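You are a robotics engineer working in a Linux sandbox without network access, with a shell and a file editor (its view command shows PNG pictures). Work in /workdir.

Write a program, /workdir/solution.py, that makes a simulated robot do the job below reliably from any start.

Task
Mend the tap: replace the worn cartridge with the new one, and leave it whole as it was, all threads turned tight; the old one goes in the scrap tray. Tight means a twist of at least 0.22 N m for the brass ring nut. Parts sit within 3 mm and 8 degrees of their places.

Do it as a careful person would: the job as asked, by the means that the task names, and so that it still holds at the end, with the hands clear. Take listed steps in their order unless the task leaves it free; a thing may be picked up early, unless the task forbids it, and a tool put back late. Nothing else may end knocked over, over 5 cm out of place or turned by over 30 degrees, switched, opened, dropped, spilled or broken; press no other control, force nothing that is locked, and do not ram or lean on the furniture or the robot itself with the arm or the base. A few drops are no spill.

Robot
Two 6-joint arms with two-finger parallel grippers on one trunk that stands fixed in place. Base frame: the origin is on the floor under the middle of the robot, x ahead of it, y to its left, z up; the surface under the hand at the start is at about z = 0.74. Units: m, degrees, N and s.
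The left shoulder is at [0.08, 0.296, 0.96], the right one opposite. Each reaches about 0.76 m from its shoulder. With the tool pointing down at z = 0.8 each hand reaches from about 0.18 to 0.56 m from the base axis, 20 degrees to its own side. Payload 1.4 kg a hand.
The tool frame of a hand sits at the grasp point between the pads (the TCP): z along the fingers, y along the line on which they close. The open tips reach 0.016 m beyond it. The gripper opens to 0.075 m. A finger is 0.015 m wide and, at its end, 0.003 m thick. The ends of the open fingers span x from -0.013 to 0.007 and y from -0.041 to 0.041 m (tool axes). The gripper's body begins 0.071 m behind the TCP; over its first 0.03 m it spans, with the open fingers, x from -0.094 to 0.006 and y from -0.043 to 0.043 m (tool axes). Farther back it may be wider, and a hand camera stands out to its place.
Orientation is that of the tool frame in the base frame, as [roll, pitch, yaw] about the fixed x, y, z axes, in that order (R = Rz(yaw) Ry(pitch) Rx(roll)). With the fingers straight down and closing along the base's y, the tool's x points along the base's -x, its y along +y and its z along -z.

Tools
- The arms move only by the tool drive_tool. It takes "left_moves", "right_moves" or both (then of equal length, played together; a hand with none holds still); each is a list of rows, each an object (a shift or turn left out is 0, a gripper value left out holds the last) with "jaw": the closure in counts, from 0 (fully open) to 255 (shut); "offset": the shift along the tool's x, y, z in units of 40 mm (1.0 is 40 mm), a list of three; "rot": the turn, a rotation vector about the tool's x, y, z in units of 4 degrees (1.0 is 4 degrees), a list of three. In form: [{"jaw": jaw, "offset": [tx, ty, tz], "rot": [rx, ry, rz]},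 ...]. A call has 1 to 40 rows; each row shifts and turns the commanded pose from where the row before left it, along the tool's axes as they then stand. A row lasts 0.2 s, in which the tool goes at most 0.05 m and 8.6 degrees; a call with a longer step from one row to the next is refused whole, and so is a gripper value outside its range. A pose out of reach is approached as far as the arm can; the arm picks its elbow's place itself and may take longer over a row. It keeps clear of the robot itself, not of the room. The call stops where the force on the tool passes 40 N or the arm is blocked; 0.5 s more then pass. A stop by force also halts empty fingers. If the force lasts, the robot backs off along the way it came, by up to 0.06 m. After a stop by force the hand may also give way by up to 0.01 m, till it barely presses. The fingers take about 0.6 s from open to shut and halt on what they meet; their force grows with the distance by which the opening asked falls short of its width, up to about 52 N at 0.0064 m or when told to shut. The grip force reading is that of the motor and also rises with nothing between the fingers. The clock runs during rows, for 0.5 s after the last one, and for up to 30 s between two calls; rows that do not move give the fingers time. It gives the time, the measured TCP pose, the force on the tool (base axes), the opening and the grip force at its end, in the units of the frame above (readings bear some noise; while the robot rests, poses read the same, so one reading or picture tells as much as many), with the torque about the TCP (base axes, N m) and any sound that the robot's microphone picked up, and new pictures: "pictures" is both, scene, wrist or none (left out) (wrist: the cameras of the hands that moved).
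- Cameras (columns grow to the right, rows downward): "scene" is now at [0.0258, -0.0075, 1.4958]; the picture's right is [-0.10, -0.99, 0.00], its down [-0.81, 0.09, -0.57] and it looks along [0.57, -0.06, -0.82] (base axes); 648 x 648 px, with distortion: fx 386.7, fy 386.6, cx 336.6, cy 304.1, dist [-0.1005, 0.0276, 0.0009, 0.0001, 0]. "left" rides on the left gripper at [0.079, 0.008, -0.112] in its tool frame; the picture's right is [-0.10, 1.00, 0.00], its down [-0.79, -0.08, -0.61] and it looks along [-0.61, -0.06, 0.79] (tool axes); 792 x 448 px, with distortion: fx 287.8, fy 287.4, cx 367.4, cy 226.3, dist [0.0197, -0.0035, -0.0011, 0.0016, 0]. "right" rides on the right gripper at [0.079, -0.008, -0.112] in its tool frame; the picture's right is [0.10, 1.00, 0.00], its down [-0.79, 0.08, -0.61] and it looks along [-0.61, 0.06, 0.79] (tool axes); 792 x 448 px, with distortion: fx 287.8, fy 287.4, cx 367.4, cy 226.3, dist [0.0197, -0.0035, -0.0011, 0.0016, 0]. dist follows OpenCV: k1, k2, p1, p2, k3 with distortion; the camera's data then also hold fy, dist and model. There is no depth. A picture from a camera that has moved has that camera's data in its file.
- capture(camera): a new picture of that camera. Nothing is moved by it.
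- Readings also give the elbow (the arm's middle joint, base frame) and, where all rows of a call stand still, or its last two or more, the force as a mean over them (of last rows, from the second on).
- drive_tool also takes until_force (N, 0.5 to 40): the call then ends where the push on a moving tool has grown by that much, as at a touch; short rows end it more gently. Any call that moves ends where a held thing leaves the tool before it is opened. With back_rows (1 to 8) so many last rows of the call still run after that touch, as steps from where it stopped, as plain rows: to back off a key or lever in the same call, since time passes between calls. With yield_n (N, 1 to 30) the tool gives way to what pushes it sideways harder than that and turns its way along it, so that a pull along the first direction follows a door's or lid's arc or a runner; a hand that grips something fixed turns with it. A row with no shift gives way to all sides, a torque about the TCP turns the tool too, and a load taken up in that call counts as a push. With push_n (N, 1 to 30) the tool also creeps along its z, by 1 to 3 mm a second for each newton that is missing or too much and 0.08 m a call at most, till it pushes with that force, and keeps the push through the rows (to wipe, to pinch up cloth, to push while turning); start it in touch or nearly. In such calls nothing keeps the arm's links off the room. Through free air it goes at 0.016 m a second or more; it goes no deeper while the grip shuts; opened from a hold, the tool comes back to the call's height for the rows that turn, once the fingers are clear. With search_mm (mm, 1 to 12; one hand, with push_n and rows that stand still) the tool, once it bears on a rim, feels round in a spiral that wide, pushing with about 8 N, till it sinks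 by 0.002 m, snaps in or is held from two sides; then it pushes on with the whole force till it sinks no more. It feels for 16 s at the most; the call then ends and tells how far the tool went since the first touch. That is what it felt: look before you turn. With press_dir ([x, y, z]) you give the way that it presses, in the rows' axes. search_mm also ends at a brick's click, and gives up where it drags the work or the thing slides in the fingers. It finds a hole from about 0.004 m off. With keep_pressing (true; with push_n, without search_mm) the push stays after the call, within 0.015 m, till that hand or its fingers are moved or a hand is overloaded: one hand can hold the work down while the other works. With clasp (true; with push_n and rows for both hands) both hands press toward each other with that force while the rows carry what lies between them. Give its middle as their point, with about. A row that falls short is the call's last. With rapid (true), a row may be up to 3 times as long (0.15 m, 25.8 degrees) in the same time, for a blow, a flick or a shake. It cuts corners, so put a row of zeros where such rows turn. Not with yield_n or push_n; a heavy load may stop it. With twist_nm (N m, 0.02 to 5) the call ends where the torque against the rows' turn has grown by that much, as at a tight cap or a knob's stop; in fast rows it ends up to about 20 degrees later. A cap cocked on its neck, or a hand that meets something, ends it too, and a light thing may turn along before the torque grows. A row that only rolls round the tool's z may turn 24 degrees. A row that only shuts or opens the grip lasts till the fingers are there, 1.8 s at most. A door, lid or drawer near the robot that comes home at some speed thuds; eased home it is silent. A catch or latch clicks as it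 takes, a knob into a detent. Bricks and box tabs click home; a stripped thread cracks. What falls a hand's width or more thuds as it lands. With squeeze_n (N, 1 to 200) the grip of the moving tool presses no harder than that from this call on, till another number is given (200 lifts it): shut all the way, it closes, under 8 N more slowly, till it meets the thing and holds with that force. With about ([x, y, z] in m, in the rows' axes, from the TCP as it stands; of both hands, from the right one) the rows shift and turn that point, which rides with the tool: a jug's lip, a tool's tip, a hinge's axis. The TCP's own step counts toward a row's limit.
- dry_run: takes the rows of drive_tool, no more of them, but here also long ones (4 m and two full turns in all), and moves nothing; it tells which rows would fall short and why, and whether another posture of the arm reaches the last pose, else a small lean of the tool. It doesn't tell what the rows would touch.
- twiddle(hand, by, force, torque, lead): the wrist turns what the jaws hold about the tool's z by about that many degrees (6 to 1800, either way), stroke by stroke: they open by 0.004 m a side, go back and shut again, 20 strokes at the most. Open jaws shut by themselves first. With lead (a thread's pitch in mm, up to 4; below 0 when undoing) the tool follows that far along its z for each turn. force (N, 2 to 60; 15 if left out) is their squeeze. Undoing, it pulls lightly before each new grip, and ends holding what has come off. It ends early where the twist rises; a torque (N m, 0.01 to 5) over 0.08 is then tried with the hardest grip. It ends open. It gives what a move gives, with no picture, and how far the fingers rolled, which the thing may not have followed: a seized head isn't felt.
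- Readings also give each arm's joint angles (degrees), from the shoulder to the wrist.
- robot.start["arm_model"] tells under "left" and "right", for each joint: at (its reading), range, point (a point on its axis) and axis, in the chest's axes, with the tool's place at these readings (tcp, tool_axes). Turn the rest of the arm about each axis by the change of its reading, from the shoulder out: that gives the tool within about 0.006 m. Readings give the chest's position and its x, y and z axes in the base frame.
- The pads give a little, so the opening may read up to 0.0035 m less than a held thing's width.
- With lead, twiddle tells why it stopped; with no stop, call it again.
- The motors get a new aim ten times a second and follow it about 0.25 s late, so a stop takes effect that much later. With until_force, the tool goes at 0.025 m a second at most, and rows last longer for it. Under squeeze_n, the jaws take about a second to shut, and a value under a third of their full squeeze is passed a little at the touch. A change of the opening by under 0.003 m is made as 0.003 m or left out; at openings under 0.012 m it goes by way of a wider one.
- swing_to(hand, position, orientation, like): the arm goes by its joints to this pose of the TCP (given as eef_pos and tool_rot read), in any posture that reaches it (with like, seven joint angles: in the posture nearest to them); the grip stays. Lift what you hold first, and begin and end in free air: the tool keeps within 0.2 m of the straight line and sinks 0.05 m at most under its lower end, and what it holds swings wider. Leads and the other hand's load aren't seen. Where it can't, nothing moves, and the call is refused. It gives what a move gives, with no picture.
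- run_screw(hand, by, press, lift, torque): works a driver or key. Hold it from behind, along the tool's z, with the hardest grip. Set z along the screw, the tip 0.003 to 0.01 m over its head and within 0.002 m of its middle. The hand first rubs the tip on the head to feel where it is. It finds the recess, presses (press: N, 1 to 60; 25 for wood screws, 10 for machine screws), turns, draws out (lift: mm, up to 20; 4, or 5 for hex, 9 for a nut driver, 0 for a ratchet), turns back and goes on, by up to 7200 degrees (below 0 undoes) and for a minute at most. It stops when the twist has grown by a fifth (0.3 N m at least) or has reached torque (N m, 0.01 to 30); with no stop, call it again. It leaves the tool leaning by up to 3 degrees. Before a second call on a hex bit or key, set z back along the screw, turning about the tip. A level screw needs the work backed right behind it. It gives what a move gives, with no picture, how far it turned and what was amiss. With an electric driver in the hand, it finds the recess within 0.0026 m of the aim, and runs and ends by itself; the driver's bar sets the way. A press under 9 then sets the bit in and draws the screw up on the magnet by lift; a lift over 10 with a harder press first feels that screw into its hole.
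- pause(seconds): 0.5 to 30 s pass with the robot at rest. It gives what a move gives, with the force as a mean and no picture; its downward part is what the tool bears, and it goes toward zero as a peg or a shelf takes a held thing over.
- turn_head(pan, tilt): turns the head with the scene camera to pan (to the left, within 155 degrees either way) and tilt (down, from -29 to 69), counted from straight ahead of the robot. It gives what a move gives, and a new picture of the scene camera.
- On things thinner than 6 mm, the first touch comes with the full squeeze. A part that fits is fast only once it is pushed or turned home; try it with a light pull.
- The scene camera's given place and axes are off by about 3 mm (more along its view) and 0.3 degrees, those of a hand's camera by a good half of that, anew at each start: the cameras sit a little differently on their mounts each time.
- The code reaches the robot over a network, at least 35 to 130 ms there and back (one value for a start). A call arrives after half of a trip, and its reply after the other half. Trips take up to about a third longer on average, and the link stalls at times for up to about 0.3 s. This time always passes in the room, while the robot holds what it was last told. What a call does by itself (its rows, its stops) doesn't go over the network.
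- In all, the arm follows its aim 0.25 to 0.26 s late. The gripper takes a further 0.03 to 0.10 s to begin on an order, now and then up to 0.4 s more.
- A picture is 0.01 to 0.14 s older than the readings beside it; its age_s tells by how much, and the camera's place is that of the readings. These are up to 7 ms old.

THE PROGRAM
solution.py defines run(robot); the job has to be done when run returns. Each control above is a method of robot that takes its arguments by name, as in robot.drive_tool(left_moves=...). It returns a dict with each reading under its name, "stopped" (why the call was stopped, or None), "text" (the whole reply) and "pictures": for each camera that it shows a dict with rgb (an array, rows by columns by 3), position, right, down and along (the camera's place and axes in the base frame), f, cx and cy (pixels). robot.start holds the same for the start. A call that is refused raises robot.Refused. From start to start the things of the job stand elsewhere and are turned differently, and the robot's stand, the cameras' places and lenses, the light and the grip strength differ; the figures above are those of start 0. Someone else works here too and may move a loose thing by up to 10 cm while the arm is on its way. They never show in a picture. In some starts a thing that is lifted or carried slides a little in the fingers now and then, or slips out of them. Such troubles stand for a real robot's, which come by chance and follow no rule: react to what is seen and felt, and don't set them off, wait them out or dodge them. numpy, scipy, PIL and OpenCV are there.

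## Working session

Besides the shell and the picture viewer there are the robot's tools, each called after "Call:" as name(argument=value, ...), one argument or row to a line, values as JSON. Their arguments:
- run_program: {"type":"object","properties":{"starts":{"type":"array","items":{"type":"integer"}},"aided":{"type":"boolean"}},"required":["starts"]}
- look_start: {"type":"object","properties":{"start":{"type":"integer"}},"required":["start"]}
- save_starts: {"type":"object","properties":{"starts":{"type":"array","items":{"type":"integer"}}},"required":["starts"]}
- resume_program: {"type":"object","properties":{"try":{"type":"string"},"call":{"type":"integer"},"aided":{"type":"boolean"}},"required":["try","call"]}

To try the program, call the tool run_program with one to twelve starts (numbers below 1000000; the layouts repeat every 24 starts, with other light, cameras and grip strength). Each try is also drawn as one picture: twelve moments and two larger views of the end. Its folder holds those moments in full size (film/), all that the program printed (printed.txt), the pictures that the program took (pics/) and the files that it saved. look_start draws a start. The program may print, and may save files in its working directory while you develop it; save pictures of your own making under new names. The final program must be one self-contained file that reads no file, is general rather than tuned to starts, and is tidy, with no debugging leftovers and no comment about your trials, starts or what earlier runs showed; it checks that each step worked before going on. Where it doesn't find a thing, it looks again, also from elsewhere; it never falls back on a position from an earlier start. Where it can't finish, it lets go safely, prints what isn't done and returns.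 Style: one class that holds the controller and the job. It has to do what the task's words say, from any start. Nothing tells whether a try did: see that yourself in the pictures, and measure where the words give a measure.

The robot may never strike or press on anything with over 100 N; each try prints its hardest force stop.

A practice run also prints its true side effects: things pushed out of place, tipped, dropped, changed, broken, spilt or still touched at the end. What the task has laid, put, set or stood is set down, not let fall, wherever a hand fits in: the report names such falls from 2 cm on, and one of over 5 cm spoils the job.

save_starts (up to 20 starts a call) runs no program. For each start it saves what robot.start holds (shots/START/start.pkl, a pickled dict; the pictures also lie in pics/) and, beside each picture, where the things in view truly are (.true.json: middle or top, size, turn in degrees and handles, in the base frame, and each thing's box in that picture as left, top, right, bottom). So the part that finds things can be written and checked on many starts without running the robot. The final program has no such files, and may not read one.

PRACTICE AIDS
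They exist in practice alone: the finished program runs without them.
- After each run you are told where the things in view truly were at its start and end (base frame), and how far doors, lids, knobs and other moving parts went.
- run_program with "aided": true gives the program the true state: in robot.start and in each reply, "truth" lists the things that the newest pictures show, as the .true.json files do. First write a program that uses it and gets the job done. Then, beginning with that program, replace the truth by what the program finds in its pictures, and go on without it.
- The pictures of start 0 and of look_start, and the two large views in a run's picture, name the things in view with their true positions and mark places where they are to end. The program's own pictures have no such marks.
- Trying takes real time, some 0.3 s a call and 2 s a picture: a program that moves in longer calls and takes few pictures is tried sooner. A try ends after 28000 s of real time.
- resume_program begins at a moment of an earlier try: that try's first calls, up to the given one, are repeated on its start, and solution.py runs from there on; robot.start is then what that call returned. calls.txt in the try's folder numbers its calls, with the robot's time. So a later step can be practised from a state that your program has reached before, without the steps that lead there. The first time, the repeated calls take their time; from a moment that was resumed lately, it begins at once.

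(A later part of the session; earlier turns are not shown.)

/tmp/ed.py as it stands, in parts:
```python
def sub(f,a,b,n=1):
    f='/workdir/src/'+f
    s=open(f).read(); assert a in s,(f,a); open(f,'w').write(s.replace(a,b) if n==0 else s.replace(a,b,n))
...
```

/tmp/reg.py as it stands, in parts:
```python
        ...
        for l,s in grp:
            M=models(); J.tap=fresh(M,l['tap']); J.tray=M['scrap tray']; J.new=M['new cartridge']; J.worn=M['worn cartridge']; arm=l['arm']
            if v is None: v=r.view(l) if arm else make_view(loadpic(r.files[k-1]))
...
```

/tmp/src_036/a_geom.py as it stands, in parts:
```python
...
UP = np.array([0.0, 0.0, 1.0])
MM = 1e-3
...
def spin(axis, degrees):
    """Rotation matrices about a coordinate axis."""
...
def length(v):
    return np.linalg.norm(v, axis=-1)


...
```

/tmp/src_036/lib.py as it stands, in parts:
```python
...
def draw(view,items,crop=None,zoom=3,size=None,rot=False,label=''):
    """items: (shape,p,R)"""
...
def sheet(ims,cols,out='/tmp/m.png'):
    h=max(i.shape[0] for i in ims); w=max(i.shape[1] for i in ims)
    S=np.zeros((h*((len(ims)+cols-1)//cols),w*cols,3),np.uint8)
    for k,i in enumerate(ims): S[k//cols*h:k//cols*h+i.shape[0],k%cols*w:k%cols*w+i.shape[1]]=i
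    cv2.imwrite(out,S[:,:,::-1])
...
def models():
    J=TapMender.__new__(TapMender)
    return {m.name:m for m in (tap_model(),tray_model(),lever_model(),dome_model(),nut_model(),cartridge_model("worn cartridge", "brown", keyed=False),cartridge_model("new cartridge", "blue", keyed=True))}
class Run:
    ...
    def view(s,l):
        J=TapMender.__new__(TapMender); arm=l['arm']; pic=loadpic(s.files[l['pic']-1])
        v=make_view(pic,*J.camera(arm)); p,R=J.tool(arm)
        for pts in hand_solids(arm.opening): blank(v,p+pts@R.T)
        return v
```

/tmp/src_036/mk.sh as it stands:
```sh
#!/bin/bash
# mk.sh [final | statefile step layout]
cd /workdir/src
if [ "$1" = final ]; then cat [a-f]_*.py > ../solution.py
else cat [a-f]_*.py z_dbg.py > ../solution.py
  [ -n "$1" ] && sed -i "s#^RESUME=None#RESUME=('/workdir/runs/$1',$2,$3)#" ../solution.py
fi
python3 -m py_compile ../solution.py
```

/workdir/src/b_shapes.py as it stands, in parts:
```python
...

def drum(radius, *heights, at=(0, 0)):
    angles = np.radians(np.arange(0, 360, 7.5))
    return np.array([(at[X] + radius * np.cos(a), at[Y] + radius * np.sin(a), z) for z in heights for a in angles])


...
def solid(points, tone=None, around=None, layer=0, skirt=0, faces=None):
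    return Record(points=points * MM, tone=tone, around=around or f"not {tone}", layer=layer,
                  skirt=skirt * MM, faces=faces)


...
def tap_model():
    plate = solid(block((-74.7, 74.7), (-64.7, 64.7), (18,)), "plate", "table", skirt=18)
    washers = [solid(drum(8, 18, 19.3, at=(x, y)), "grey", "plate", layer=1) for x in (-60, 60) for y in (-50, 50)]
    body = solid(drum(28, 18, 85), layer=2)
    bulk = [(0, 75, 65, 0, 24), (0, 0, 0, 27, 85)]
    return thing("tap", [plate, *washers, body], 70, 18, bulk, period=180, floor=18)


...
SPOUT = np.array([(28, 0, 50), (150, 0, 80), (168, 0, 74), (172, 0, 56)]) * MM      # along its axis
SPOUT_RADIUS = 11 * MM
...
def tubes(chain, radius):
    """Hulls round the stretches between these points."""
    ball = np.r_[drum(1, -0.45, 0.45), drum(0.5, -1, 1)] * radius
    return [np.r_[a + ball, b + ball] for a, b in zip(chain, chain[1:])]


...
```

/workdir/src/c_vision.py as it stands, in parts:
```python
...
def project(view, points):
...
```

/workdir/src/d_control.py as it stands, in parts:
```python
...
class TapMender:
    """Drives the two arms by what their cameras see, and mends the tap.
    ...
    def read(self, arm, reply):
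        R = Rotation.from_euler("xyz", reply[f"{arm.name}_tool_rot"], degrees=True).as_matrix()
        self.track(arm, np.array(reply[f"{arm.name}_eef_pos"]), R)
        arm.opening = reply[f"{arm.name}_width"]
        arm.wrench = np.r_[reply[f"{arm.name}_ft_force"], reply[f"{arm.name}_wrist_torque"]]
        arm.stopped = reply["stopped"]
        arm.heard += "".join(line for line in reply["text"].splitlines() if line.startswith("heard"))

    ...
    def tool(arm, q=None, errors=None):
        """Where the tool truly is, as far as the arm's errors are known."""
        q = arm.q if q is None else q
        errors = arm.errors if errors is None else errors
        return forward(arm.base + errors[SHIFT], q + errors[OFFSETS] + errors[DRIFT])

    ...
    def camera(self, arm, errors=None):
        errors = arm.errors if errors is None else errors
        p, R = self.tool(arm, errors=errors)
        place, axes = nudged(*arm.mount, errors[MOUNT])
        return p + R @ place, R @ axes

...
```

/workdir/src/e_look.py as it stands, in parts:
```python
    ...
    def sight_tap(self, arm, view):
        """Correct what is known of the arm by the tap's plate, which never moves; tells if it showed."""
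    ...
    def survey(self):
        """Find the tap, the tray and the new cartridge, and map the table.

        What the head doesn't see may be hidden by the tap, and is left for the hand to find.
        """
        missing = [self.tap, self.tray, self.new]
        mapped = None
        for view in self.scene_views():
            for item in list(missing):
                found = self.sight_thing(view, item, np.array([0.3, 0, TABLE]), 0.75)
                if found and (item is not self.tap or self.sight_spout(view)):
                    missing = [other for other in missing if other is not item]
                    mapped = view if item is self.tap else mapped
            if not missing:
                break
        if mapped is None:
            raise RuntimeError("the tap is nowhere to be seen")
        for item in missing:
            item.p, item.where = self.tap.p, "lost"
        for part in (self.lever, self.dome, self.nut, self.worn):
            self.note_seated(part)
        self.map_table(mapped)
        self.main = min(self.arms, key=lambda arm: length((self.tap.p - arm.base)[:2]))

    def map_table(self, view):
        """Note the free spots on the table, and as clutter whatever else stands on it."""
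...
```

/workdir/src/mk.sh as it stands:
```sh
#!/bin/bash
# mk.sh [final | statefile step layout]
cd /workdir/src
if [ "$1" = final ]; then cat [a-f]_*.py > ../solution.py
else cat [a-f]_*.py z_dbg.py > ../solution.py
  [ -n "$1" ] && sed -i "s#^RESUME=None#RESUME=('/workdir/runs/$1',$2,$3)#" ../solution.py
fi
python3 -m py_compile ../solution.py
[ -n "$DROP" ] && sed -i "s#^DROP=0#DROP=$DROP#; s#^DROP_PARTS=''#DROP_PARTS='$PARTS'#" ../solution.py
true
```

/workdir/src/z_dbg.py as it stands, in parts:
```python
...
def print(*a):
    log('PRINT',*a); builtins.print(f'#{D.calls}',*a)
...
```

```bash
cd /workdir; src/lg 036_start45 "calibrate(right" 32 "rise"; cat > /tmp/t14.py <<'EOF'
exec(open('/workdir/src/lib.py').read())
import sys,copy
ims=[]; M=models(); J=TapMender.__new__(TapMender)
for d in sys.argv[1:]:
    r=Run(d)
    ls=[l for l in r.looks if l['kind']=='sight_tap' and not l['arm'].calibrated]
    l=ls[-1]; v=r.view(l); arm=copy.deepcopy(l['arm']); J.tap=M['tap']; J.tap.p,J.tap.yaw=l['tap'].p,l['tap'].yaw
    ok=J.sight_tap(arm,v)
    p,R=J.tap.p,spin(Z,J.tap.yaw)
    ims.append(draw(v,[(J.tap.shape,p,R)],crop=(project(v,p+0.018*UP),110),size=560,label=f'{d} {l["pic"]} {ok}'))
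sheet(ims,3)
EOF
python3 /tmp/t14.py 036_start45 036_start55 036_start53 036_start47 036_start49 036_start51
```

```text
  > calibrate(right,1) #171 t247.2
    travel(right) #172 t254.9 r p[-90.4 -92.1 142.9] h50 tl35.4,-0.3 w75.1 F[1.8 1.7 2.3] Tz0.05
    sight_tap(right) pic 31 True [(66, 0.59), (69, 0.61)] x [-2.3 -5.4 5. -1.4 -0.7 -0.7] p [-86.8 -92.4 135.7]
  > pick(right,worn cartridge) #173 t254.9
    travel(right,0.058) #174 t258.2 r p[-230.4 -260.4 116.7] h60 tl4.9,0.2 w58.0 F[0.1 -1.2 1.5] Tz-0.01
    > find(right,worn cartridge) #174 t258.2
      sight_thing(worn cartridge,0.13,right) pic 32 True [(31, 0.91), (31, 0.91)] [-231.1 -258.2 0.] 1 ERR [3.4 -4.3 0.] yaw 0.0 tilt 0.0/0
    settle(right,0.0025) True #176 t259.2 r p[-231. -258.2 88.6] h70 tl4.4,-0.2 w58.0 F[1.7 0.7 1.2] Tz-0.07
    sight_thing(worn cartridge,0,right) pic 33 True [(35, 0.88)] [-231.8 -257.9 0.] -0 ERR [2.7 -4. 0.] yaw 0.0 tilt 0.0/0
    settle(right,0.0015) True #178 t260.5 r p[-231.2 -256.4 39.1] h70 tl4.7,0.1 w58.0 F[-0.4 -0.5 2.] Tz-0.05
    sight_thing(worn cartridge,0,right) pic 34 True [(46, 0.85)] [-232.1 -257.5 0.] -3 ERR [2.4 -3.7 0.] yaw 0.0 tilt 0.0/0
    settle(right) True #183 t263.6 r p[-231.4 -256.4 40.6] h70 tl5.1,0.0 w58.0 F[-1.3 -3.7 0.9] Tz0.00
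    grasp(right,worn cartridge) #184 t265.2 r p[-229.8 -254.5 40.4] h70 tl5.2,-0.2 w34.2 F[-1.3 -2.9 0.7] Tz0.00
    sight_held(right) pic 35 True [(33, 0.85), (33, 0.85)] hold [4.3 1.4 40.9] x [-0.3 3.4 -0.7 0.1 -0.2 0.8] ERR [3.3 -2.8 0.4] yaw 0.0 tilt 0.7/0
  travel(right) #187 t269.2 r p[-91.6 -419.6 122.5] h20 tl5.4,-0.2 w34.2 F[1.6 1. -2.1] Tz0.07
  > find(right,scrap tray) #187 t269.2
    sight_held(right) pic 36 True [(34, 0.85), (34, 0.85)] hold [4.8 1.4 40.2] x [1.9 2.2 0. 0. -0.3 0.3] ERR [5.1 -0.2 -1.8] yaw 0.0 tilt 0.6/1
    sight_thing(scrap tray,0.13,right) pic 36 True [(78, 0.9), (79, 0.91)] [-89.8 -419.2 0.] 167 ERR [4.2 -0.2 0.] yaw -179.9 tilt 0.0/0
  > set_down(right,-52.8) #188 t269.2
    settle(right,0.002) True #189 t271.0 r p[-87.2 -419. 56.] h20 tl4.8,0.1 w34.2 F[-0.6 0.2 0.2] Tz-0.04
    sink(right) False #194 t274.7 r p[-89.4 -420.7 43.5] h20 tl4.6,-0.1 w34.2 F[-0.2 0.3 6.5] Tz-0.02
    release(right,table) #196 t276.4 r p[-89.6 -420.8 43.9] h20 tl4.5,-0.1 w58.3 F[-1.3 -1. 0.7] Tz-0.04
  > find(right,scrap tray) #197 t278.0
    sight_thing(scrap tray,0.13,right) pic 37 True [(100, 0.89), (95, 0.86)] [-87.4 -417.4 0.] 167 ERR [6.6 1.6 0.] yaw -179.8 tilt 0.0/0
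  > find(right,worn cartridge) #198 t278.0
    sight_thing(worn cartridge,0.13,right) pic 38 True [(27, 0.75), (25, 0.69)] [-86.7 -417.9 0.] -0 ERR [9.6 3.1 -4.] yaw 0.0 tilt 0.0/0
> put_on(new cartridge) #199 t278.0
  travel(right) #200 t283.2 r p[-437.4 -829.9 256.7] h-95 tl9.4,2.8 w58.3 F[1.2 2.6 -1.1] Tz0.06
  > pick(left,new cartridge) #200 t283.2
    travel(left,0.058) #201 t290.0 l p[-0.6 -234.2 117.7] h0 tl20.1,-0.2 w58.0 F[-6.8 4.8 -0.5] Tz-0.07
    > find(left,new cartridge) #201 t290.0
      sight_thing(new cartridge,0.13,left) pic 39 True [(65, 0.93), (65, 0.93), (65, 0.93), (65, 0.93)] [4.7 -233.8 0.] 173 ERR [6.7 -0.7 0.] yaw 0.9 tilt 0.0/0
```

View /tmp/m.png

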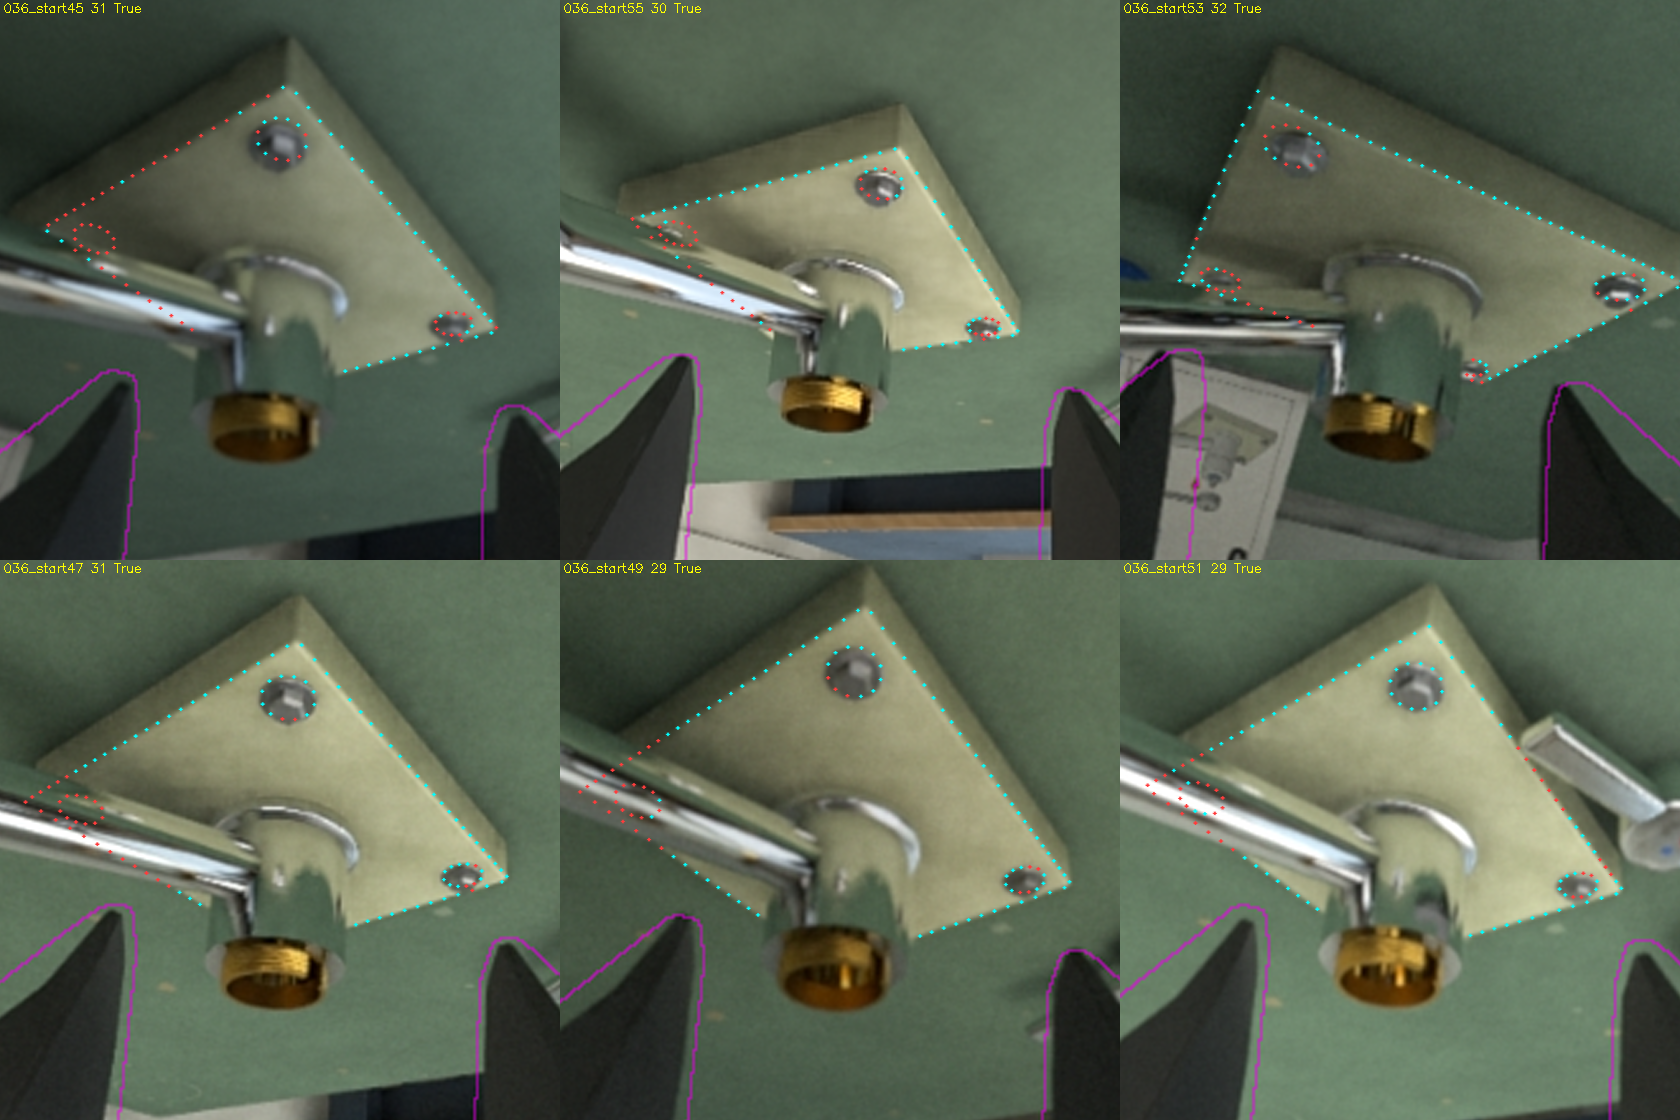

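```bash
cd /workdir; cat > /tmp/e4.py <<'EOF'
exec(open('/tmp/ed.py').read())
sub('e_look.py','''        self.map_table(mapped)
''','''        self.tap.shape.append(solid(tubes(SPOUT, SPOUT_RADIUS + 2 * MM)[0] / MM, layer=2))
        self.map_table(mapped)
''')
EOF
python3 /tmp/e4.py; cat >> src/lib.py <<'EOF'
_models=models
def models(spout=True):
    M=_models()
    if spout: M['tap'].shape.append(solid(tubes(SPOUT, SPOUT_RADIUS + 2 * MM)[0] / MM, layer=2))
    return M
EOF
sed -i 's/M=models(); J.tap=fresh/M=models(l["arm"] is not None); J.tap=fresh/' /tmp/reg.py
python3 /tmp/t14.py 036_start45 036_start55 036_start53 036_start47 036_start49 036_start51; cat > /tmp/t15.py <<'EOF'
exec(open('/workdir/src/lib.py').read())
import sys,copy
J=TapMender.__new__(TapMender)
_f=fit; F=[]
def fit(*a,**k):
    r=_f(*a,**k); F.append((r.hits,round(float(r.share),2))); return r
for d in sorted(glob.glob('/workdir/runs/03[3467]_*')):
    r=Run(os.path.basename(d))
    for l in [l for l in r.looks if l['kind']=='sight_tap' and not l['arm'].calibrated]:
        o=[]
        for sp in (False,True):
            M=models(sp); v=r.view(l); arm=copy.deepcopy(l['arm']); J.tap=M['tap']; J.tap.p,J.tap.yaw=l['tap'].p,l['tap'].yaw; F.clear()
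            ok=J.sight_tap(arm,v); o.append((ok,list(F),J.tool(arm)[0]*1e3))
        if length(o[0][2]-o[1][2])>2 or not o[1][0] or o[1][1][-1][1]<0.7: print(d[-11:],l['pic'],o[0][:2],o[1][:2],o[1][2]-o[0][2])
EOF
python3 /tmp/t15.py
```

```text
033_start17 33 (True, [(73, 0.65), (72, 0.64)]) (True, [(73, 0.9), (70, 0.88)]) [ 7.12  2.11 -7.82]
033_start22 33 (True, [(76, 0.67), (77, 0.68)]) (True, [(71, 0.87), (72, 0.87)]) [ 8.37  1.   -7.51]
/033_start5 32 (True, [(72, 0.69), (72, 0.69)]) (True, [(63, 0.9), (63, 0.9)]) [ 4.86  0.59 -4.79]
/033_start7 32 (True, [(62, 0.65), (60, 0.63)]) (True, [(58, 0.76), (58, 0.75)]) [ 24.65  20.18 -33.27]
034_start27 31 (True, [(87, 0.76), (88, 0.77)]) (True, [(78, 0.93), (78, 0.93)]) [ 0.99 -0.11 -1.98]
034_start27 32 (True, [(83, 0.69), (85, 0.7)]) (True, [(82, 0.8), (82, 0.8)]) [ 2.21 -2.09  0.36]
034_start30 30 (True, [(66, 0.64), (66, 0.64)]) (True, [(64, 0.83), (69, 0.88)]) [ 25.56   4.49 -21.81]
034_start32 31 (True, [(74, 0.67), (75, 0.68)]) (True, [(71, 0.89), (70, 0.88)]) [ 8.39  0.03 -6.05]
034_start34 33 (True, [(71, 0.65), (71, 0.65)]) (True, [(71, 0.9), (72, 0.9)]) [ 8.05  1.85 -7.68]
034_start36 30 (True, [(70, 0.69), (71, 0.7)]) (True, [(69, 0.9), (68, 0.91)]) [ 1.73  1.02 -2.09]
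034_start36 31 (True, [(78, 0.72), (77, 0.71)]) (True, [(76, 0.83), (78, 0.85)]) [ 2.1  -0.96  0.12]
034_start40 30 (True, [(81, 0.7), (81, 0.7)]) (True, [(75, 0.91), (76, 0.92)]) [ 8.03 -0.54 -7.07]
034_start43 32 (True, [(85, 0.75), (85, 0.75)]) (True, [(74, 0.94), (74, 0.93)]) [ 4.98  0.23 -5.06]
036_start45 31 (True, [(69, 0.63), (54, 0.5)]) (True, [(75, 0.93), (75, 0.91)]) [ 29.21   2.23 -25.52]
036_start47 31 (True, [(76, 0.68), (77, 0.69)]) (True, [(76, 0.94), (76, 0.94)]) [ 7.01  1.33 -6.77]
036_start51 29 (True, [(75, 0.66), (74, 0.65)]) (True, [(65, 0.8), (64, 0.8)]) [ 6.6   0.21 -6.24]
036_start53 31 (False, [(43, 0.43)]) (True, [(69, 0.96), (70, 0.96)]) [ 26.24  -5.59 -24.67]
036_start53 32 (True, [(89, 0.72), (91, 0.73)]) (True, [(82, 0.77), (84, 0.79)]) [ 2.57 -1.98 -0.08]
036_start54 31 (True, [(77, 0.73), (77, 0.73)]) (True, [(72, 0.83), (73, 0.85)]) [ 5.02  1.67 -4.37]
036_start55 30 (True, [(58, 0.59), (58, 0.6)]) (True, [(56, 0.76), (55, 0.74)]) [ 17.43  13.8  -23.74]
036_start56 32 (True, [(73, 0.67), (72, 0.65)]) (True, [(74, 0.91), (73, 0.89)]) [ 3.04  0.4  -2.44]
037_start57 2 (True, [(98, 0.69), (98, 0.69)]) (True, [(100, 0.74), (100, 0.74)]) [ 3.59 -1.29  2.43]
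037_start75 33 (True, [(84, 0.74), (84, 0.74)]) (True, [(72, 0.9), (71, 0.88)]) [ 7.65  0.34 -6.31]
```

View /tmp/m.png

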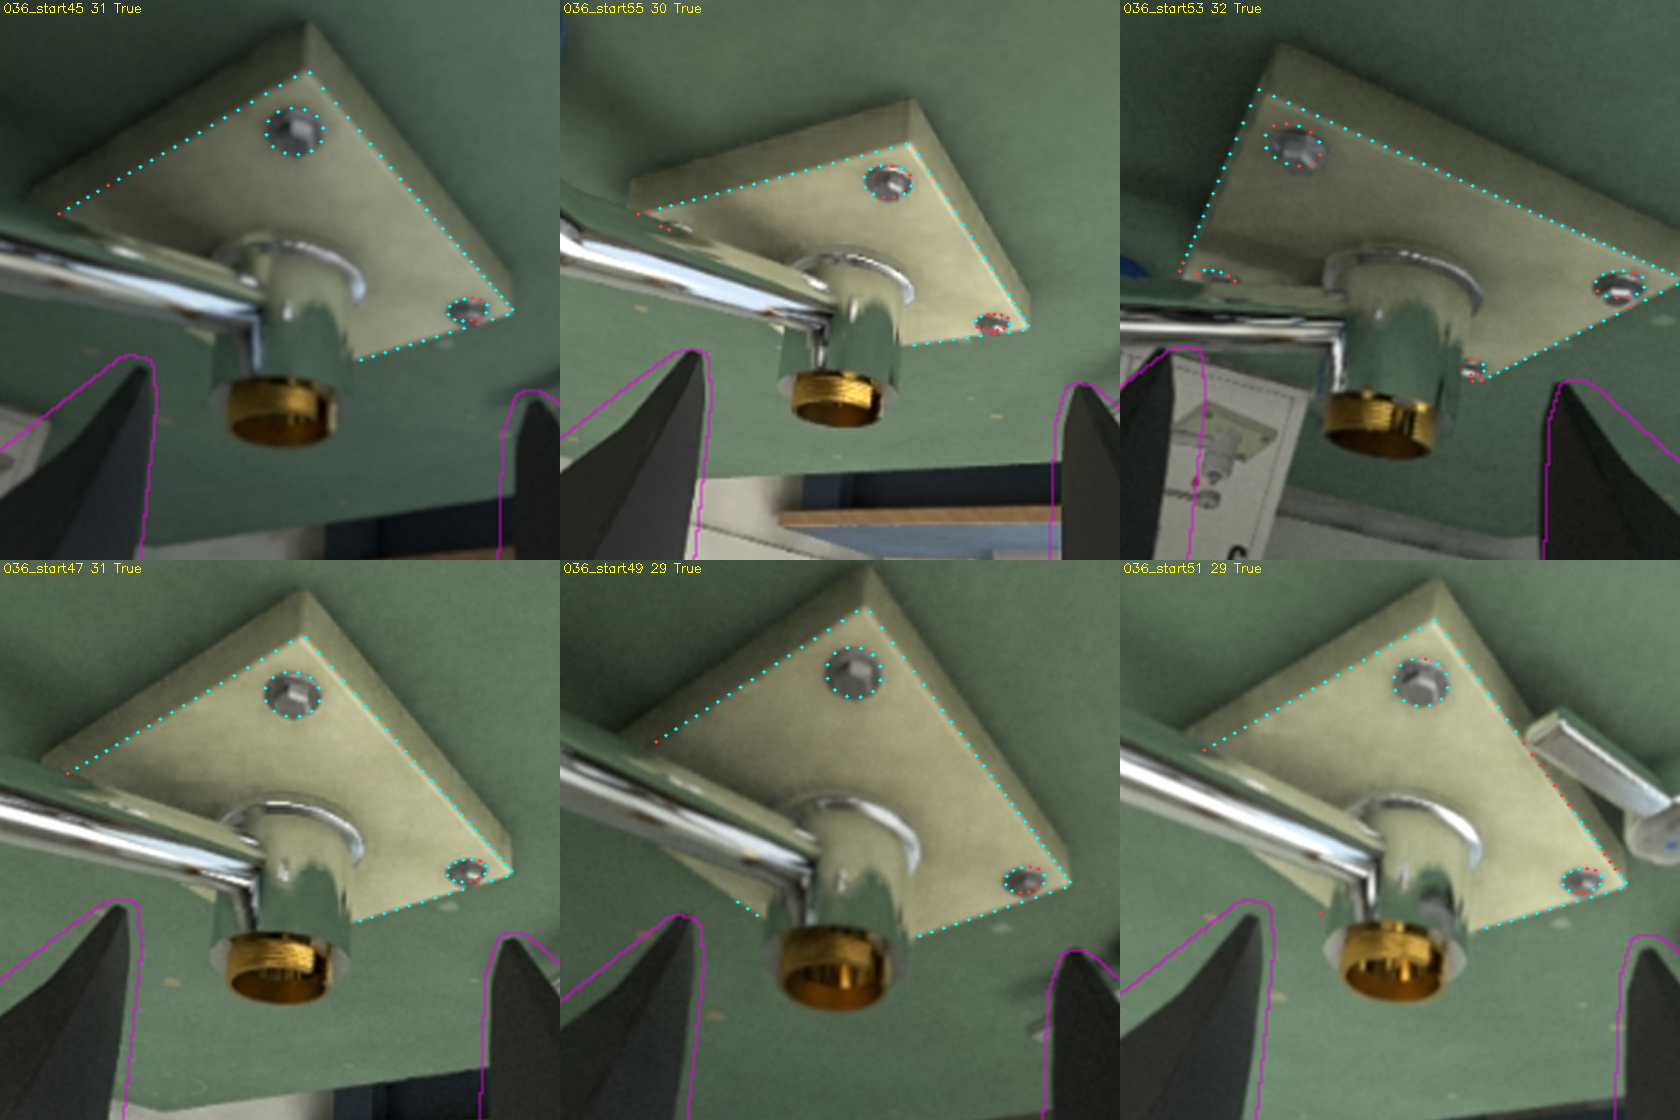

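```bash
cd /workdir; cat > /tmp/t16.py <<'EOF'
exec(open('/workdir/src/lib.py').read())
import sys,copy
J=TapMender.__new__(TapMender)
_f=fit; F=[]
def fit(*a,**k):
    r=_f(*a,**k); F.append((r.hits,round(float(r.share),2))); return r
L=[]
for d in '033_start17 033_start22 033_start5 034_start27 034_start32 034_start34 034_start36 034_start40 034_start43 036_start47 036_start51 036_start54 036_start56 037_start75'.split():
    r=Run(d); l=[l for l in r.looks if l['kind']=='sight_tap' and not l['arm'].calibrated and l['pic']>10][0]; L.append((l,r.view(l)))
for r0,z0,rh,zh in ((8,19.3,0,0),(8,19.3,5.3,23),(8,19.3,5.3,24),(8,19.3,5.5,25),(8,19.6,5.5,24)):
    out=[]
    for l,v in L:
        o=[]
        for sp in (False,True):
            M=models(sp); v=copy.copy(v); arm=copy.deepcopy(l['arm']); v.p,v.R=J.camera(arm); J.tap=M['tap']; J.tap.p,J.tap.yaw=l['tap'].p,l['tap'].yaw; F.clear()
            J.tap.shape[1:5]=[solid(np.r_[drum(r0,18,z0,at=(x,y)),drum(rh,zh or 18,at=(x,y))],'grey','plate',layer=1) for x in (-60,60) for y in (-50,50)]
            ok=J.sight_tap(arm,v); o.append((F[-1][1],J.tool(arm)[0]*1e3))
        out.append([o[0][0],o[1][0],*(o[1][1]-o[0][1])])
    out=np.array(out); print((r0,z0,rh,zh),out.mean(0),out.std(0))
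EOF
python3 /tmp/t16.py
```

```text
(8, 19.3, 0, 0) [ 0.69  0.89  5.85  0.72 -5.44] [0.04 0.04 2.39 0.76 1.98]
(8, 19.3, 5.3, 23) [ 0.7   0.91  4.14  0.38 -3.52] [0.03 0.03 1.9  0.45 1.4 ]
(8, 19.3, 5.3, 24) [ 0.7   0.92  2.3   0.41 -2.1 ] [0.04 0.03 2.   0.89 1.83]
(8, 19.3, 5.5, 25) [ 0.69  0.88  2.29  0.39 -1.9 ] [0.03 0.04 3.23 1.09 2.75]
(8, 19.6, 5.5, 24) [ 0.71  0.91  1.88  0.35 -1.67] [0.03 0.04 2.07 0.82 1.78]
```

```bash
cd /workdir; cat > /tmp/e5.py <<'EOF'
exec(open('/tmp/ed.py').read())
sub('b_shapes.py','''    washers = [solid(drum(8, 18, 19.3, at=(x, y)), "grey", "plate", layer=1) for x in (-60, 60) for y in (-50, 50)]''','''    bolt = np.r_[drum(8, 18, 19.5), drum(5.4, 24)]
    bolts = [solid(bolt + (x, y, 0), "grey", "plate", layer=1) for x in (-60, 60) for y in (-50, 50)]''')
sub('b_shapes.py','[plate, *washers, body]','[plate, *bolts, body]')
sub('b_shapes.py','def drum(radius, *heights, at=(0, 0)):','def drum(radius, *heights):')
sub('b_shapes.py','(at[X] + radius * np.cos(a), at[Y] + radius * np.sin(a), z)','(radius * np.cos(a), radius * np.sin(a), z)')
EOF
python3 /tmp/e5.py; grep -n "at=" src/[a-f]*.py; timeout 400 python3 /tmp/reg.py '037_*' 2>&1 | grep -v "False .*-> True" | cut -c1-200 | tail -30;  DROP=0.3 src/mk.sh; grep -n "^DROP" solution.py
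```

```text
src/b_shapes.py:77:                 seat=114, rim=129, clear=139, grip=12, width=41, crown=26, hole=8)
src/b_shapes.py:83:                 seat=75, rim=103, clear=139, grip=12, width=52.5, crown=34, hole=31)
src/b_shapes.py:88:                 seat=76, rim=98, clear=139, grip=12, width=46)
src/b_shapes.py:97:                              seat=65, rim=85, clear=93, grip=32.5, width=34, crown=46, hole=15))
037_start57 sight_tap(right) pic 2 True [(98, 0.69), (97, 0.69)] x [-0.1 -0.1 -0.1 -0.1 -> True [(99, 0.73), (100, 0.74)] moved [ 3.03 -1.38  2.08]
037_start75 sight_tap(right) pic 33 True [(84, 0.74), (84, 0.74)] x [-0.3 0.2 0. -0. 0. -> True [(72, 0.91), (71, 0.9)] moved [ 0.95 -0.14  1.51]
261 0.06186579561781609
1618:DROP=0.3
1619:DROP_PARTS=''
```

Call:
run_program(
  starts=[58,59,60,61,62,63],
  aided=true,
)

```text
start 58: the program ran to its end; ended at 326 s after 228 calls; force stops 0; side effects: mt worn was dropped, not set down; picture: runs/038_start58/film.png
truly, at the start (base frame, m): new cartridge middle [0.474, -0.022, 0.773], turned -94.0 degrees; chrome dome middle [0.49, 0.25, 0.832], turned -90.0 degrees; tap lever middle [0.49, 0.217, 0.871], turned -90.0 degrees; scrap tray top [0.629, -0.278, 0.744], turned -78.0 degrees; 60 mm tile wedge middle [0.305, -0.36, 0.746], turned -99.0 degrees
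truly, at the end (base frame, m): new cartridge middle [0.474, -0.022, 0.773], turned -94.0 degrees; brass ring nut middle [0.338, 0.529, 0.753], turned -81.0 degrees; chrome dome middle [0.361, 0.096, 0.757], turned -118.0 degrees; tap lever middle [0.426, 0.434, 0.757], turned 20.0 degrees; worn cartridge middle [0.467, 0.035, 0.757], turned 117.0 degrees; scrap tray top [0.629, -0.278, 0.744], turned -78.0 degrees; 60 mm tile wedge middle [0.305, -0.36, 0.746], turned -99.0 degrees
inject worn cartridge
#194 Setback while scrapping the worn cartridge: the worn cartridge slipped out of the fingers
#210 Setback while scrapping the worn cartridge: no grip suits the worn cartridge
#214 Setback while scrapping the worn cartridge: no grip suits the worn cartridge
#218 Setback while scrapping the worn cartridge: no grip suits the worn cartridge
#222 Setback while scrapping the worn cartridge: no grip suits the worn cartridge
#226 Setback while scrapping the worn cartridge: no grip suits the worn cartridge
#228 Not done: scrapping the worn cartridge; fitting the new cartridge; fitting the ring nut; fitting the dome; fitting the lever

start 59: the program ran to its end; ended at 772 s after 556 calls; force stops 0; side effects: none; picture: runs/038_start59/film.png
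truly, at the start (base frame, m): new cartridge middle [0.517, -0.02, 0.773], turned 38.0 degrees; chrome dome middle [0.49, 0.35, 0.832], turned -90.0 degrees; tap lever middle [0.49, 0.318, 0.871], turned -90.0 degrees; scrap tray top [0.324, 0.037, 0.744], turned -103.0 degrees; 60 mm tile wedge middle [0.305, -0.26, 0.746], turned -99.0 degrees; scrap tray middle [0.324, 0.037, 0.755], turned -103.0 degrees
truly, at the end (base frame, m): new cartridge middle [0.489, 0.35, 0.838], turned -90.0 degrees; brass ring nut middle [0.49, 0.35, 0.83], turned -28.0 degrees; chrome dome middle [0.49, 0.35, 0.832], turned -166.0 degrees; tap lever middle [0.416, 0.528, 0.757], turned 49.0 degrees; worn cartridge middle [0.324, 0.039, 0.777], turned -140.0 degrees; scrap tray top [0.324, 0.037, 0.744], turned -103.0 degrees
inject ring nut
#250 Setback while fitting the ring nut: the ring nut slipped out of the fingers
inject lever
#405 Setback while fitting the lever: the lever slipped out of the fingers
#426 Setback while fitting the lever: the fingers missed the lever
#445 Setback while fitting the lever: the fingers missed the lever
#481 Setback while fitting the lever: the fingers missed the lever
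#518 Setback while fitting the lever: the fingers missed the lever
#552 Setback while fitting the lever: the fingers missed the lever
#556 Not done: fitting the lever

start 60: the program ran to its end; ended at 449 s after 308 calls; force stops 0; side effects: none; picture: runs/038_start60/film.png
truly, at the start (base frame, m): new cartridge middle [0.488, 0.003, 0.773], turned -64.0 degrees; chrome dome middle [0.49, 0.3, 0.832], turned -90.0 degrees; tap lever middle [0.49, 0.268, 0.871], turned -90.0 degrees; scrap tray top [0.534, -0.126, 0.744], turned 87.0 degrees; 60 mm tile wedge middle [0.305, -0.31, 0.746], turned -99.0 degrees; scrap tray middle [0.534, -0.126, 0.755], turned 87.0 degrees
truly, at the end (base frame, m): new cartridge middle [0.488, 0.3, 0.838], turned -90.0 degrees; brass ring nut middle [0.49, 0.291, 0.855], turned -4.0 degrees; chrome dome middle [0.383, 0.458, 0.757], turned -90.0 degrees; worn cartridge middle [0.538, -0.171, 0.771], turned -167.0 degrees; scrap tray top [0.534, -0.128, 0.744], turned 87.0 degrees; 60 mm tile wedge middle [0.305, -0.31, 0.746], turned -99.0 degrees
inject lever
#24 Setback while taking the lever off: the lever slipped out of the fingers
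inject worn cartridge
#192 Setback while scrapping the worn cartridge: the worn cartridge slipped out of the fingers
inject ring nut
#279 Setback while fitting the ring nut: the ring nut slipped out of the fingers
#298 Setback while fitting the ring nut: no grip suits the ring nut
#300 Setback while fitting the ring nut: no grip suits the ring nut
#302 Setback while fitting the ring nut: no grip suits the ring nut
#304 Setback while fitting the ring nut: no grip suits the ring nut
#306 Setback while fitting the ring nut: no grip suits the ring nut
#308 Not done: fitting the ring nut; fitting the dome; fitting the lever

start 61: the program ran to its end; ended at 600 s after 431 calls; force stops 0; side effects: none; picture: runs/038_start61/film.png
truly, at the start (base frame, m): new cartridge middle [0.477, 0.08, 0.773], turned 104.0 degrees; chrome dome middle [0.49, 0.35, 0.832], turned -90.0 degrees; tap lever middle [0.49, 0.318, 0.871], turned -90.0 degrees; scrap tray top [0.583, -0.059, 0.744], turned -81.0 degrees; 60 mm tile wedge middle [0.305, -0.26, 0.746], turned -99.0 degrees; scrap tray middle [0.583, -0.059, 0.755], turned -81.0 degrees
truly, at the end (base frame, m): new cartridge middle [0.489, 0.35, 0.838], turned -90.0 degrees; brass ring nut middle [0.49, 0.35, 0.83], turned -39.0 degrees; chrome dome middle [0.49, 0.35, 0.832], turned -120.0 degrees; tap lever middle [0.49, 0.318, 0.871], turned -91.0 degrees; worn cartridge middle [0.593, -0.077, 0.777], turned 150.0 degrees; scrap tray top [0.583, -0.059, 0.744], turned -81.0 degrees
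#431 The tap is mended.

start 62: the program ran to its end; ended at 457 s after 224 calls; force stops 0; side effects: mt nut on the floor; picture: runs/038_start62/film.png
truly, at the start (base frame, m): new cartridge middle [0.542, -0.054, 0.773], turned 64.0 degrees; chrome dome middle [0.49, 0.2, 0.832], turned -90.0 degrees; tap lever middle [0.49, 0.168, 0.871], turned -90.0 degrees; scrap tray top [0.603, -0.209, 0.744], turned -4.0 degrees; 60 mm tile wedge middle [0.305, -0.41, 0.746], turned -99.0 degrees; scrap tray middle [0.603, -0.209, 0.755], turned -4.0 degrees
truly, at the end (base frame, m): new cartridge middle [0.542, -0.054, 0.773], turned 64.0 degrees; chrome dome middle [0.611, 0.44, 0.767], turned -86.0 degrees; tap lever middle [0.333, 0.267, 0.757], turned -98.0 degrees; worn cartridge middle [0.489, 0.2, 0.838], turned -90.0 degrees; scrap tray top [0.603, -0.209, 0.744], turned -4.0 degrees; 60 mm tile wedge middle [0.305, -0.41, 0.746], turned -99.0 degrees
inject lever
#25 Setback while taking the lever off: the lever slipped out of the fingers
inject dome
#49 Setback while taking the dome off: the dome slipped out of the fingers
inject ring nut
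#116 Setback while taking the ring nut off: the ring nut slipped out of the fingers
#138 Setback while taking the ring nut off: the ring nut is nowhere to be seen
#159 Setback while taking the ring nut off: the ring nut is nowhere to be seen
#180 Setback while taking the ring nut off: the ring nut is nowhere to be seen
#201 Setback while taking the ring nut off: the ring nut is nowhere to be seen
#222 Setback while taking the ring nut off: the ring nut is nowhere to be seen
#224 Not done: taking the ring nut off; taking the worn cartridge off; scrapping the worn cartridge; fitting the new cartridge; fitting the ring nut; fitting the dome; fitting the lever

start 63: the program ran to its end; ended at 1289 s after 929 calls; force stops 0; side effects: none; picture: runs/038_start63/film.png
truly, at the start (base frame, m): new cartridge middle [0.386, 0.489, 0.773], turned 79.0 degrees; chrome dome middle [0.276, 0.559, 0.832], turned -45.0 degrees; tap lever middle [0.299, 0.536, 0.871], turned -45.0 degrees; scrap tray top [0.58, 0.129, 0.744], turned -53.0 degrees; 60 mm tile wedge middle [0.576, -0.004, 0.746], turned -54.0 degrees
truly, at the end (base frame, m): 
#155 Setback while taking the ring nut off: the ring nut doesn't come off
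#173 Setback while taking the ring nut off: the ring nut slipped out of the fingers
#193 Setback while scrapping the worn cartridge: the worn cartridge slipped out of the fingers
inject dome
#383 Setback while fitting the dome: the dome slipped out of the fingers
#434 Setback while fitting the dome: the dome can't be seen in the fingers
#605 Setback while fitting the dome: the dome can't be seen in the fingers
#660 Setback while fitting the dome: the dome can't be seen in the fingers
#713 Setback while fitting the dome: the dome can't be seen in the fingers
#916 Setback while fitting the dome: the dome doesn't go on
#929 Not done: fitting the dome; fitting the lever
```

```bash
cd /workdir; src/lg 038_start63 "take_off(ring" 75 "settle|sight_tap|held at"
```

```text
> take_off(ring nut) #63 t83.2
  travel(left,0.075) #64 t87.2 l p[-1.1 0.2 164.7] h-45 tl5.3,-0.5 w74.8 F[-0.5 -2.4 0.1] Tz0.04
  grasp(left,ring nut) #68 t90.6 l p[1. 0.6 95.] h-45 tl4.9,-0.1 w46.6 F[-1.3 0.3 1.1] Tz-0.03
  wind(-45.1,145,5) #69 t97.1 l p[0.7 2.7 95.6] h144 tl5.3,-0.5 w46.6 F[3.7 1.9 -1.7] Tz-0.07
  release(left,tap) #71 t99.0 l p[0.6 3.2 95.4] h144 tl5.4,-0.5 w69.7 F[0.7 1.2 -1.1] Tz-0.04
  wind(144,-45.1,5) #72 t105.2 l p[1.2 -0.5 98.9] h-45 tl5.4,0.3 w69.7 F[2. 3.2 -1.] Tz0.02
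  grasp(left,ring nut) #75 t107.5 l p[1. 0.5 96.] h-45 tl4.7,0.1 w45.9 F[0.2 0.7 1.7] Tz0.01
  wind(-45.1,145,5) #76 t114.0 l p[0.4 3.7 97.1] h145 tl5.8,-0.4 w45.6 F[6.5 5.5 -1.] Tz-0.03
  release(left,tap) #78 t115.9 l p[0.5 3.8 96.7] h145 tl5.8,-0.4 w70.4 F[-0.1 0.3 -0.2] Tz-0.01
  wind(145,-45.1,5) #79 t122.4 l p[2.2 -1.4 97.7] h-45 tl5.1,0.2 w70.4 F[-0.1 0.9 -0.3] Tz0.09
  grasp(left,ring nut) #82 t125.1 l p[0.1 1.8 98.] h-46 tl4.9,0.4 w46.6 F[4. 1.1 0.7] Tz0.05
  wind(-45.1,145,5) #83 t131.7 l p[1.6 2.6 99.3] h145 tl5.3,-0.5 w46.2 F[5.8 5.2 0.6] Tz-0.02
  push(left,-7) #84 t132.9 l p[1.5 2. 99.5] h145 tl5.2,-0.3 w46.2 F[2. 1.5 -3.9] Tz0.00
  release(left,tap) #86 t134.8 l p[-0.3 -0.3 99.2] h145 tl5.2,0.3 w70.0 F[0. 0.2 1.1] Tz0.00
  wind(145,-45.1,5) #87 t141.0 l p[1.4 0.2 98.8] h-45 tl5.0,0.1 w70.0 F[2.4 1.9 -0.1] Tz0.06
  grasp(left,ring nut) #90 t143.8 l p[1.9 -0.2 98.2] h-46 tl5.1,0.6 w46.6 F[1.2 1. 0.5] Tz0.00
  wind(-45.1,145,5) #91 t150.2 l p[-0. 3.7 98.8] h145 tl5.3,-0.3 w46.6 F[2.1 0. -0.7] Tz-0.10
  push(left,-7) #92 t151.4 l p[-0.4 3.2 99.] h145 tl5.3,-0.1 w46.6 F[-0.4 -0.1 -5.1] Tz-0.06
  release(left,tap) #94 t153.3 l p[0.1 3.9 98.7] h145 tl5.3,-0.4 w69.7 F[1.2 0.8 -1.3] Tz0.03
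  wind(145,-45.1,5) #95 t159.6 l p[1.2 -0.7 100.2] h-45 tl5.3,0.1 w69.7 F[2.5 3.4 -0.9] Tz0.05
  grasp(left,ring nut) #97 t161.5 l p[1.7 -0.8 100.4] h-45 tl5.2,0.1 w45.6 F[0.7 3.6 0.3] Tz0.05
  wind(-45.1,145,5) #98 t168.0 l p[0.3 4.3 101.5] h145 tl5.5,-0.6 w45.6 F[5.3 3.2 3.5] Tz-0.05
  push(left,-7) #99 t169.2 l p[-0.1 3.7 102.1] h145 tl5.5,-0.4 w45.6 F[2.1 0.3 -5.1] Tz-0.07
  release(left,tap) #101 t171.0 l p[0. 4.3 101.8] h145 tl5.6,-0.5 w70.4 F[0.2 -0.9 -0.5] Tz0.02
  wind(145,-45.1,5) #102 t177.5 l p[1.1 -1.3 99.5] h-45 tl5.0,-0.2 w70.4 F[0.1 0.7 -0.6] Tz0.00
  grasp(left,ring nut) #105 t179.9 l p[1.2 0.9 100.2] h-46 tl5.0,0.1 w46.2 F[4.1 1.1 0.9] Tz0.04
  wind(-45.1,145,5) #106 t186.4 l p[0.1 2.3 101.5] h145 tl5.2,-0.6 w46.2 F[2.1 1.4 0.3] Tz-0.06
  push(left,-7) #107 t187.6 l p[0.3 1.9 103.6] h145 tl5.1,-0.7 w46.2 F[0.8 0. -3.5] Tz0.00
  release(left,tap) #109 t189.5 l p[0.4 2.8 103.4] h145 tl5.0,-0.9 w70.4 F[0. -0.7 -0.6] Tz0.02
  wind(145,-45.1,5) #110 t196.0 l p[-0.9 -1.3 100.1] h-45 tl5.1,-0.2 w70.4 F[4. 2.1 0.] Tz0.06
  grasp(left,ring nut) #112 t197.8 l p[1.1 -0.7 100.3] h-46 tl5.2,0.1 w46.2 F[0.8 0.9 -0.3] Tz0.01
  wind(-45.1,145,5) #113 t204.3 l p[0.2 3.6 101.] h145 tl5.4,-0.6 w46.2 F[2.5 2.9 0.5] Tz-0.06
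  push(left,-7) #114 t205.5 l p[-0.1 2.6 102.5] h145 tl5.3,-0.4 w46.2 F[0.6 -0.3 -0.7] Tz0.00
  release(left,tap) #116 t207.4 l p[0.5 3.1 102.3] h145 tl5.2,-0.6 w70.4 F[1.5 1.9 -0.3] Tz0.03
  wind(145,-45.1,5) #117 t213.9 l p[0.1 -1.4 100.] h-45 tl4.9,-0.2 w70.4 F[3.1 2.9 -0.4] Tz0.02
  grasp(left,ring nut) #119 t215.8 l p[1.9 -1.1 100.3] h-46 tl5.1,0.2 w45.6 F[0.2 2. 0.3] Tz0.00
  wind(-45.1,145,5) #120 t222.2 l p[-0.7 3.9 101.3] h145 tl5.5,-0.7 w45.6 F[2.1 1.5 0.5] Tz-0.04
  push(left,-7) #121 t223.5 l p[-1. 3.4 103.] h145 tl5.5,-0.4 w45.6 F[0. 0.1 -3.1] Tz0.01
  release(left,tap) #123 t225.3 l p[-0.6 4. 102.4] h145 tl5.5,-0.6 w70.4 F[1.6 1.1 0.] Tz0.02
  wind(145,-45.1,5) #124 t231.8 l p[0.9 -1.6 99.7] h-45 tl5.0,-0.3 w70.4 F[4.4 2.6 -0.7] Tz0.04
  grasp(left,ring nut) #127 t234.5 l p[0.5 1. 101.7] h-45 tl4.9,0.5 w46.6 F[2. 0.4 -0.5] Tz-0.01
  wind(-45.1,145,5) #128 t241.0 l p[1. 2.6 101.7] h145 tl5.1,-0.7 w46.6 F[1.2 0.1 -0.8] Tz-0.06
  push(left,-7) #129 t242.3 l p[1.1 1.8 103.2] h145 tl4.9,-0.6 w46.6 F[0.6 0.5 -2.2] Tz0.02
  release(left,tap) #131 t244.1 l p[1. 1.7 102.8] h145 tl4.9,-0.7 w70.4 F[1.5 0.3 0.] Tz-0.01
  wind(145,-45.1,5) #132 t250.6 l p[1.7 -0.7 100.2] h-45 tl5.0,-0.1 w70.4 F[0.8 2. -0.2] Tz0.04
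  grasp(left,ring nut) #137 t254.6 l p[2.6 -0.6 100.8] h-45 tl4.9,0.4 w45.6 F[0. -0.2 0.4] Tz-0.02
  wind(-45.1,145,5) #138 t261.0 l p[0.1 4. 102.2] h145 tl5.6,-0.6 w45.6 F[5. 3.8 -0.4] Tz-0.01
  push(left,-7) #139 t262.3 l p[-0.1 3.2 103.6] h145 tl5.5,-0.4 w45.6 F[-0.8 0.4 -1.2] Tz0.01
  release(left,tap) #141 t264.1 l p[0.4 3.9 103.5] h145 tl5.5,-0.6 w69.7 F[0. 0.8 -0.2] Tz-0.01
  wind(145,-45.1,5) #142 t270.6 l p[1.3 -1.2 99.7] h-45 tl5.1,-0.0 w69.7 F[2.2 2.1 -0.7] Tz0.04
  grasp(left,ring nut) #144 t272.0 l p[2.3 -1. 99.4] h-45 tl5.1,0.2 w45.6 F[1.1 2.3 -1.] Tz0.03
  wind(-45.1,145,5) #145 t278.6 l p[-0.7 3.6 100.7] h145 tl5.5,-0.2 w45.6 F[5.6 6.2 -0.1] Tz-0.05
  push(left,-7) #146 t279.9 l p[-0.8 3.4 102.4] h145 tl5.5,-0.1 w45.6 F[-0.1 -0.7 -2.7] Tz-0.01
  release(left,tap) #148 t281.7 l p[-1.1 3.2 102.2] h145 tl5.5,-0.1 w70.4 F[0. -0.2 0.2] Tz0.00
  wind(145,-45.1,5) #149 t288.2 l p[1.2 -1. 100.1] h-45 tl5.0,-0.1 w70.4 F[2.1 2.5 -0.5] Tz0.03
  grasp(left,ring nut) #151 t289.6 l p[2. -0.9 100.1] h-45 tl5.1,0.0 w46.6 F[0.4 2.4 0.6] Tz0.01
  wind(-45.1,145,5) #152 t296.1 l p[-0.6 3.6 101.1] h145 tl5.3,-0.6 w46.6 F[1.2 0.9 0.5] Tz-0.03
  push(left,-7) #153 t297.4 l p[-0.9 3.2 102.3] h145 tl5.3,-0.5 w46.6 F[0.6 0. -2.3] Tz-0.01
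  release(left,tap) #155 t299.6 l p[-0.5 3.6 102.2] h145 tl5.3,-0.5 w69.7 F[-2. -2.4 -0.8] Tz0.00
PRINT Setback while taking the ring nut off: the ring nut doesn't come off
> recover() #155 t299.6
  rise(left,0.168) #157 t301.9 l p[-2.5 0.9 165.] h146 tl5.3,0.2 w69.7 F[-1.5 -1.6 -3.2] Tz0.03
  rise(right,0.168) #158 t302.8 r p[-250.5 -1130. 264.6] h-96 tl10.3,-0.4 w75.1 F[-0.2 -1.2 0.4] Tz-0.03
> take_off(ring nut) #158 t302.8
  travel(left,0.075) #159 t310.0 l p[0.2 -0.2 166.9] h-45 tl4.9,-0.6 w74.5 F[-3.1 -1.9 -1.6] Tz0.00
  grasp(left,ring nut) #167 t316.9 l p[3.1 -1.2 99.8] h-45 tl5.1,0.2 w45.6 F[-3. -2.5 0.9] Tz-0.05
  wind(-45.1,145,5) #168 t323.4 l p[-0.2 4.8 103.6] h145 tl5.8,-0.9 w45.6 F[1.6 0.8 -1.1] Tz-0.05
  push(left,-7) #169 t324.6 l p[-1. 4.7 110.7] h145 tl6.0,-1.0 w45.6 F[0.3 -0.3 -2.1] Tz0.07
  sight_held(left) pic 30 True [(33, 0.72), (33, 0.72)] hold [7. -0.4 18.9] x [2.1 -1. -0.1 0.1 -0. 1.] ERR [4.3 2. 1.6] yaw 0.0 tilt 1.9/2
  > park(left,left) #172 t327.5
    !! 173 ['stopped in row 35 (left hand): the held thing left the tool; the commanded pose is now the measured one']
    SLIP 173 [[0.3371, 0.3828, 0.8401], [0.0317, -0.5653, 1.0046]]
PRINT Setback while taking the ring nut off: the ring nut slipped out of the fingers
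> recover() #173 t335.7
  rise(left,0.168) #175 t338.6 l p[57.1 -174. 167.6] h-80 tl4.8,0.4 w58.5 F[-0.1 -1.3 -2.2] Tz0.04
```

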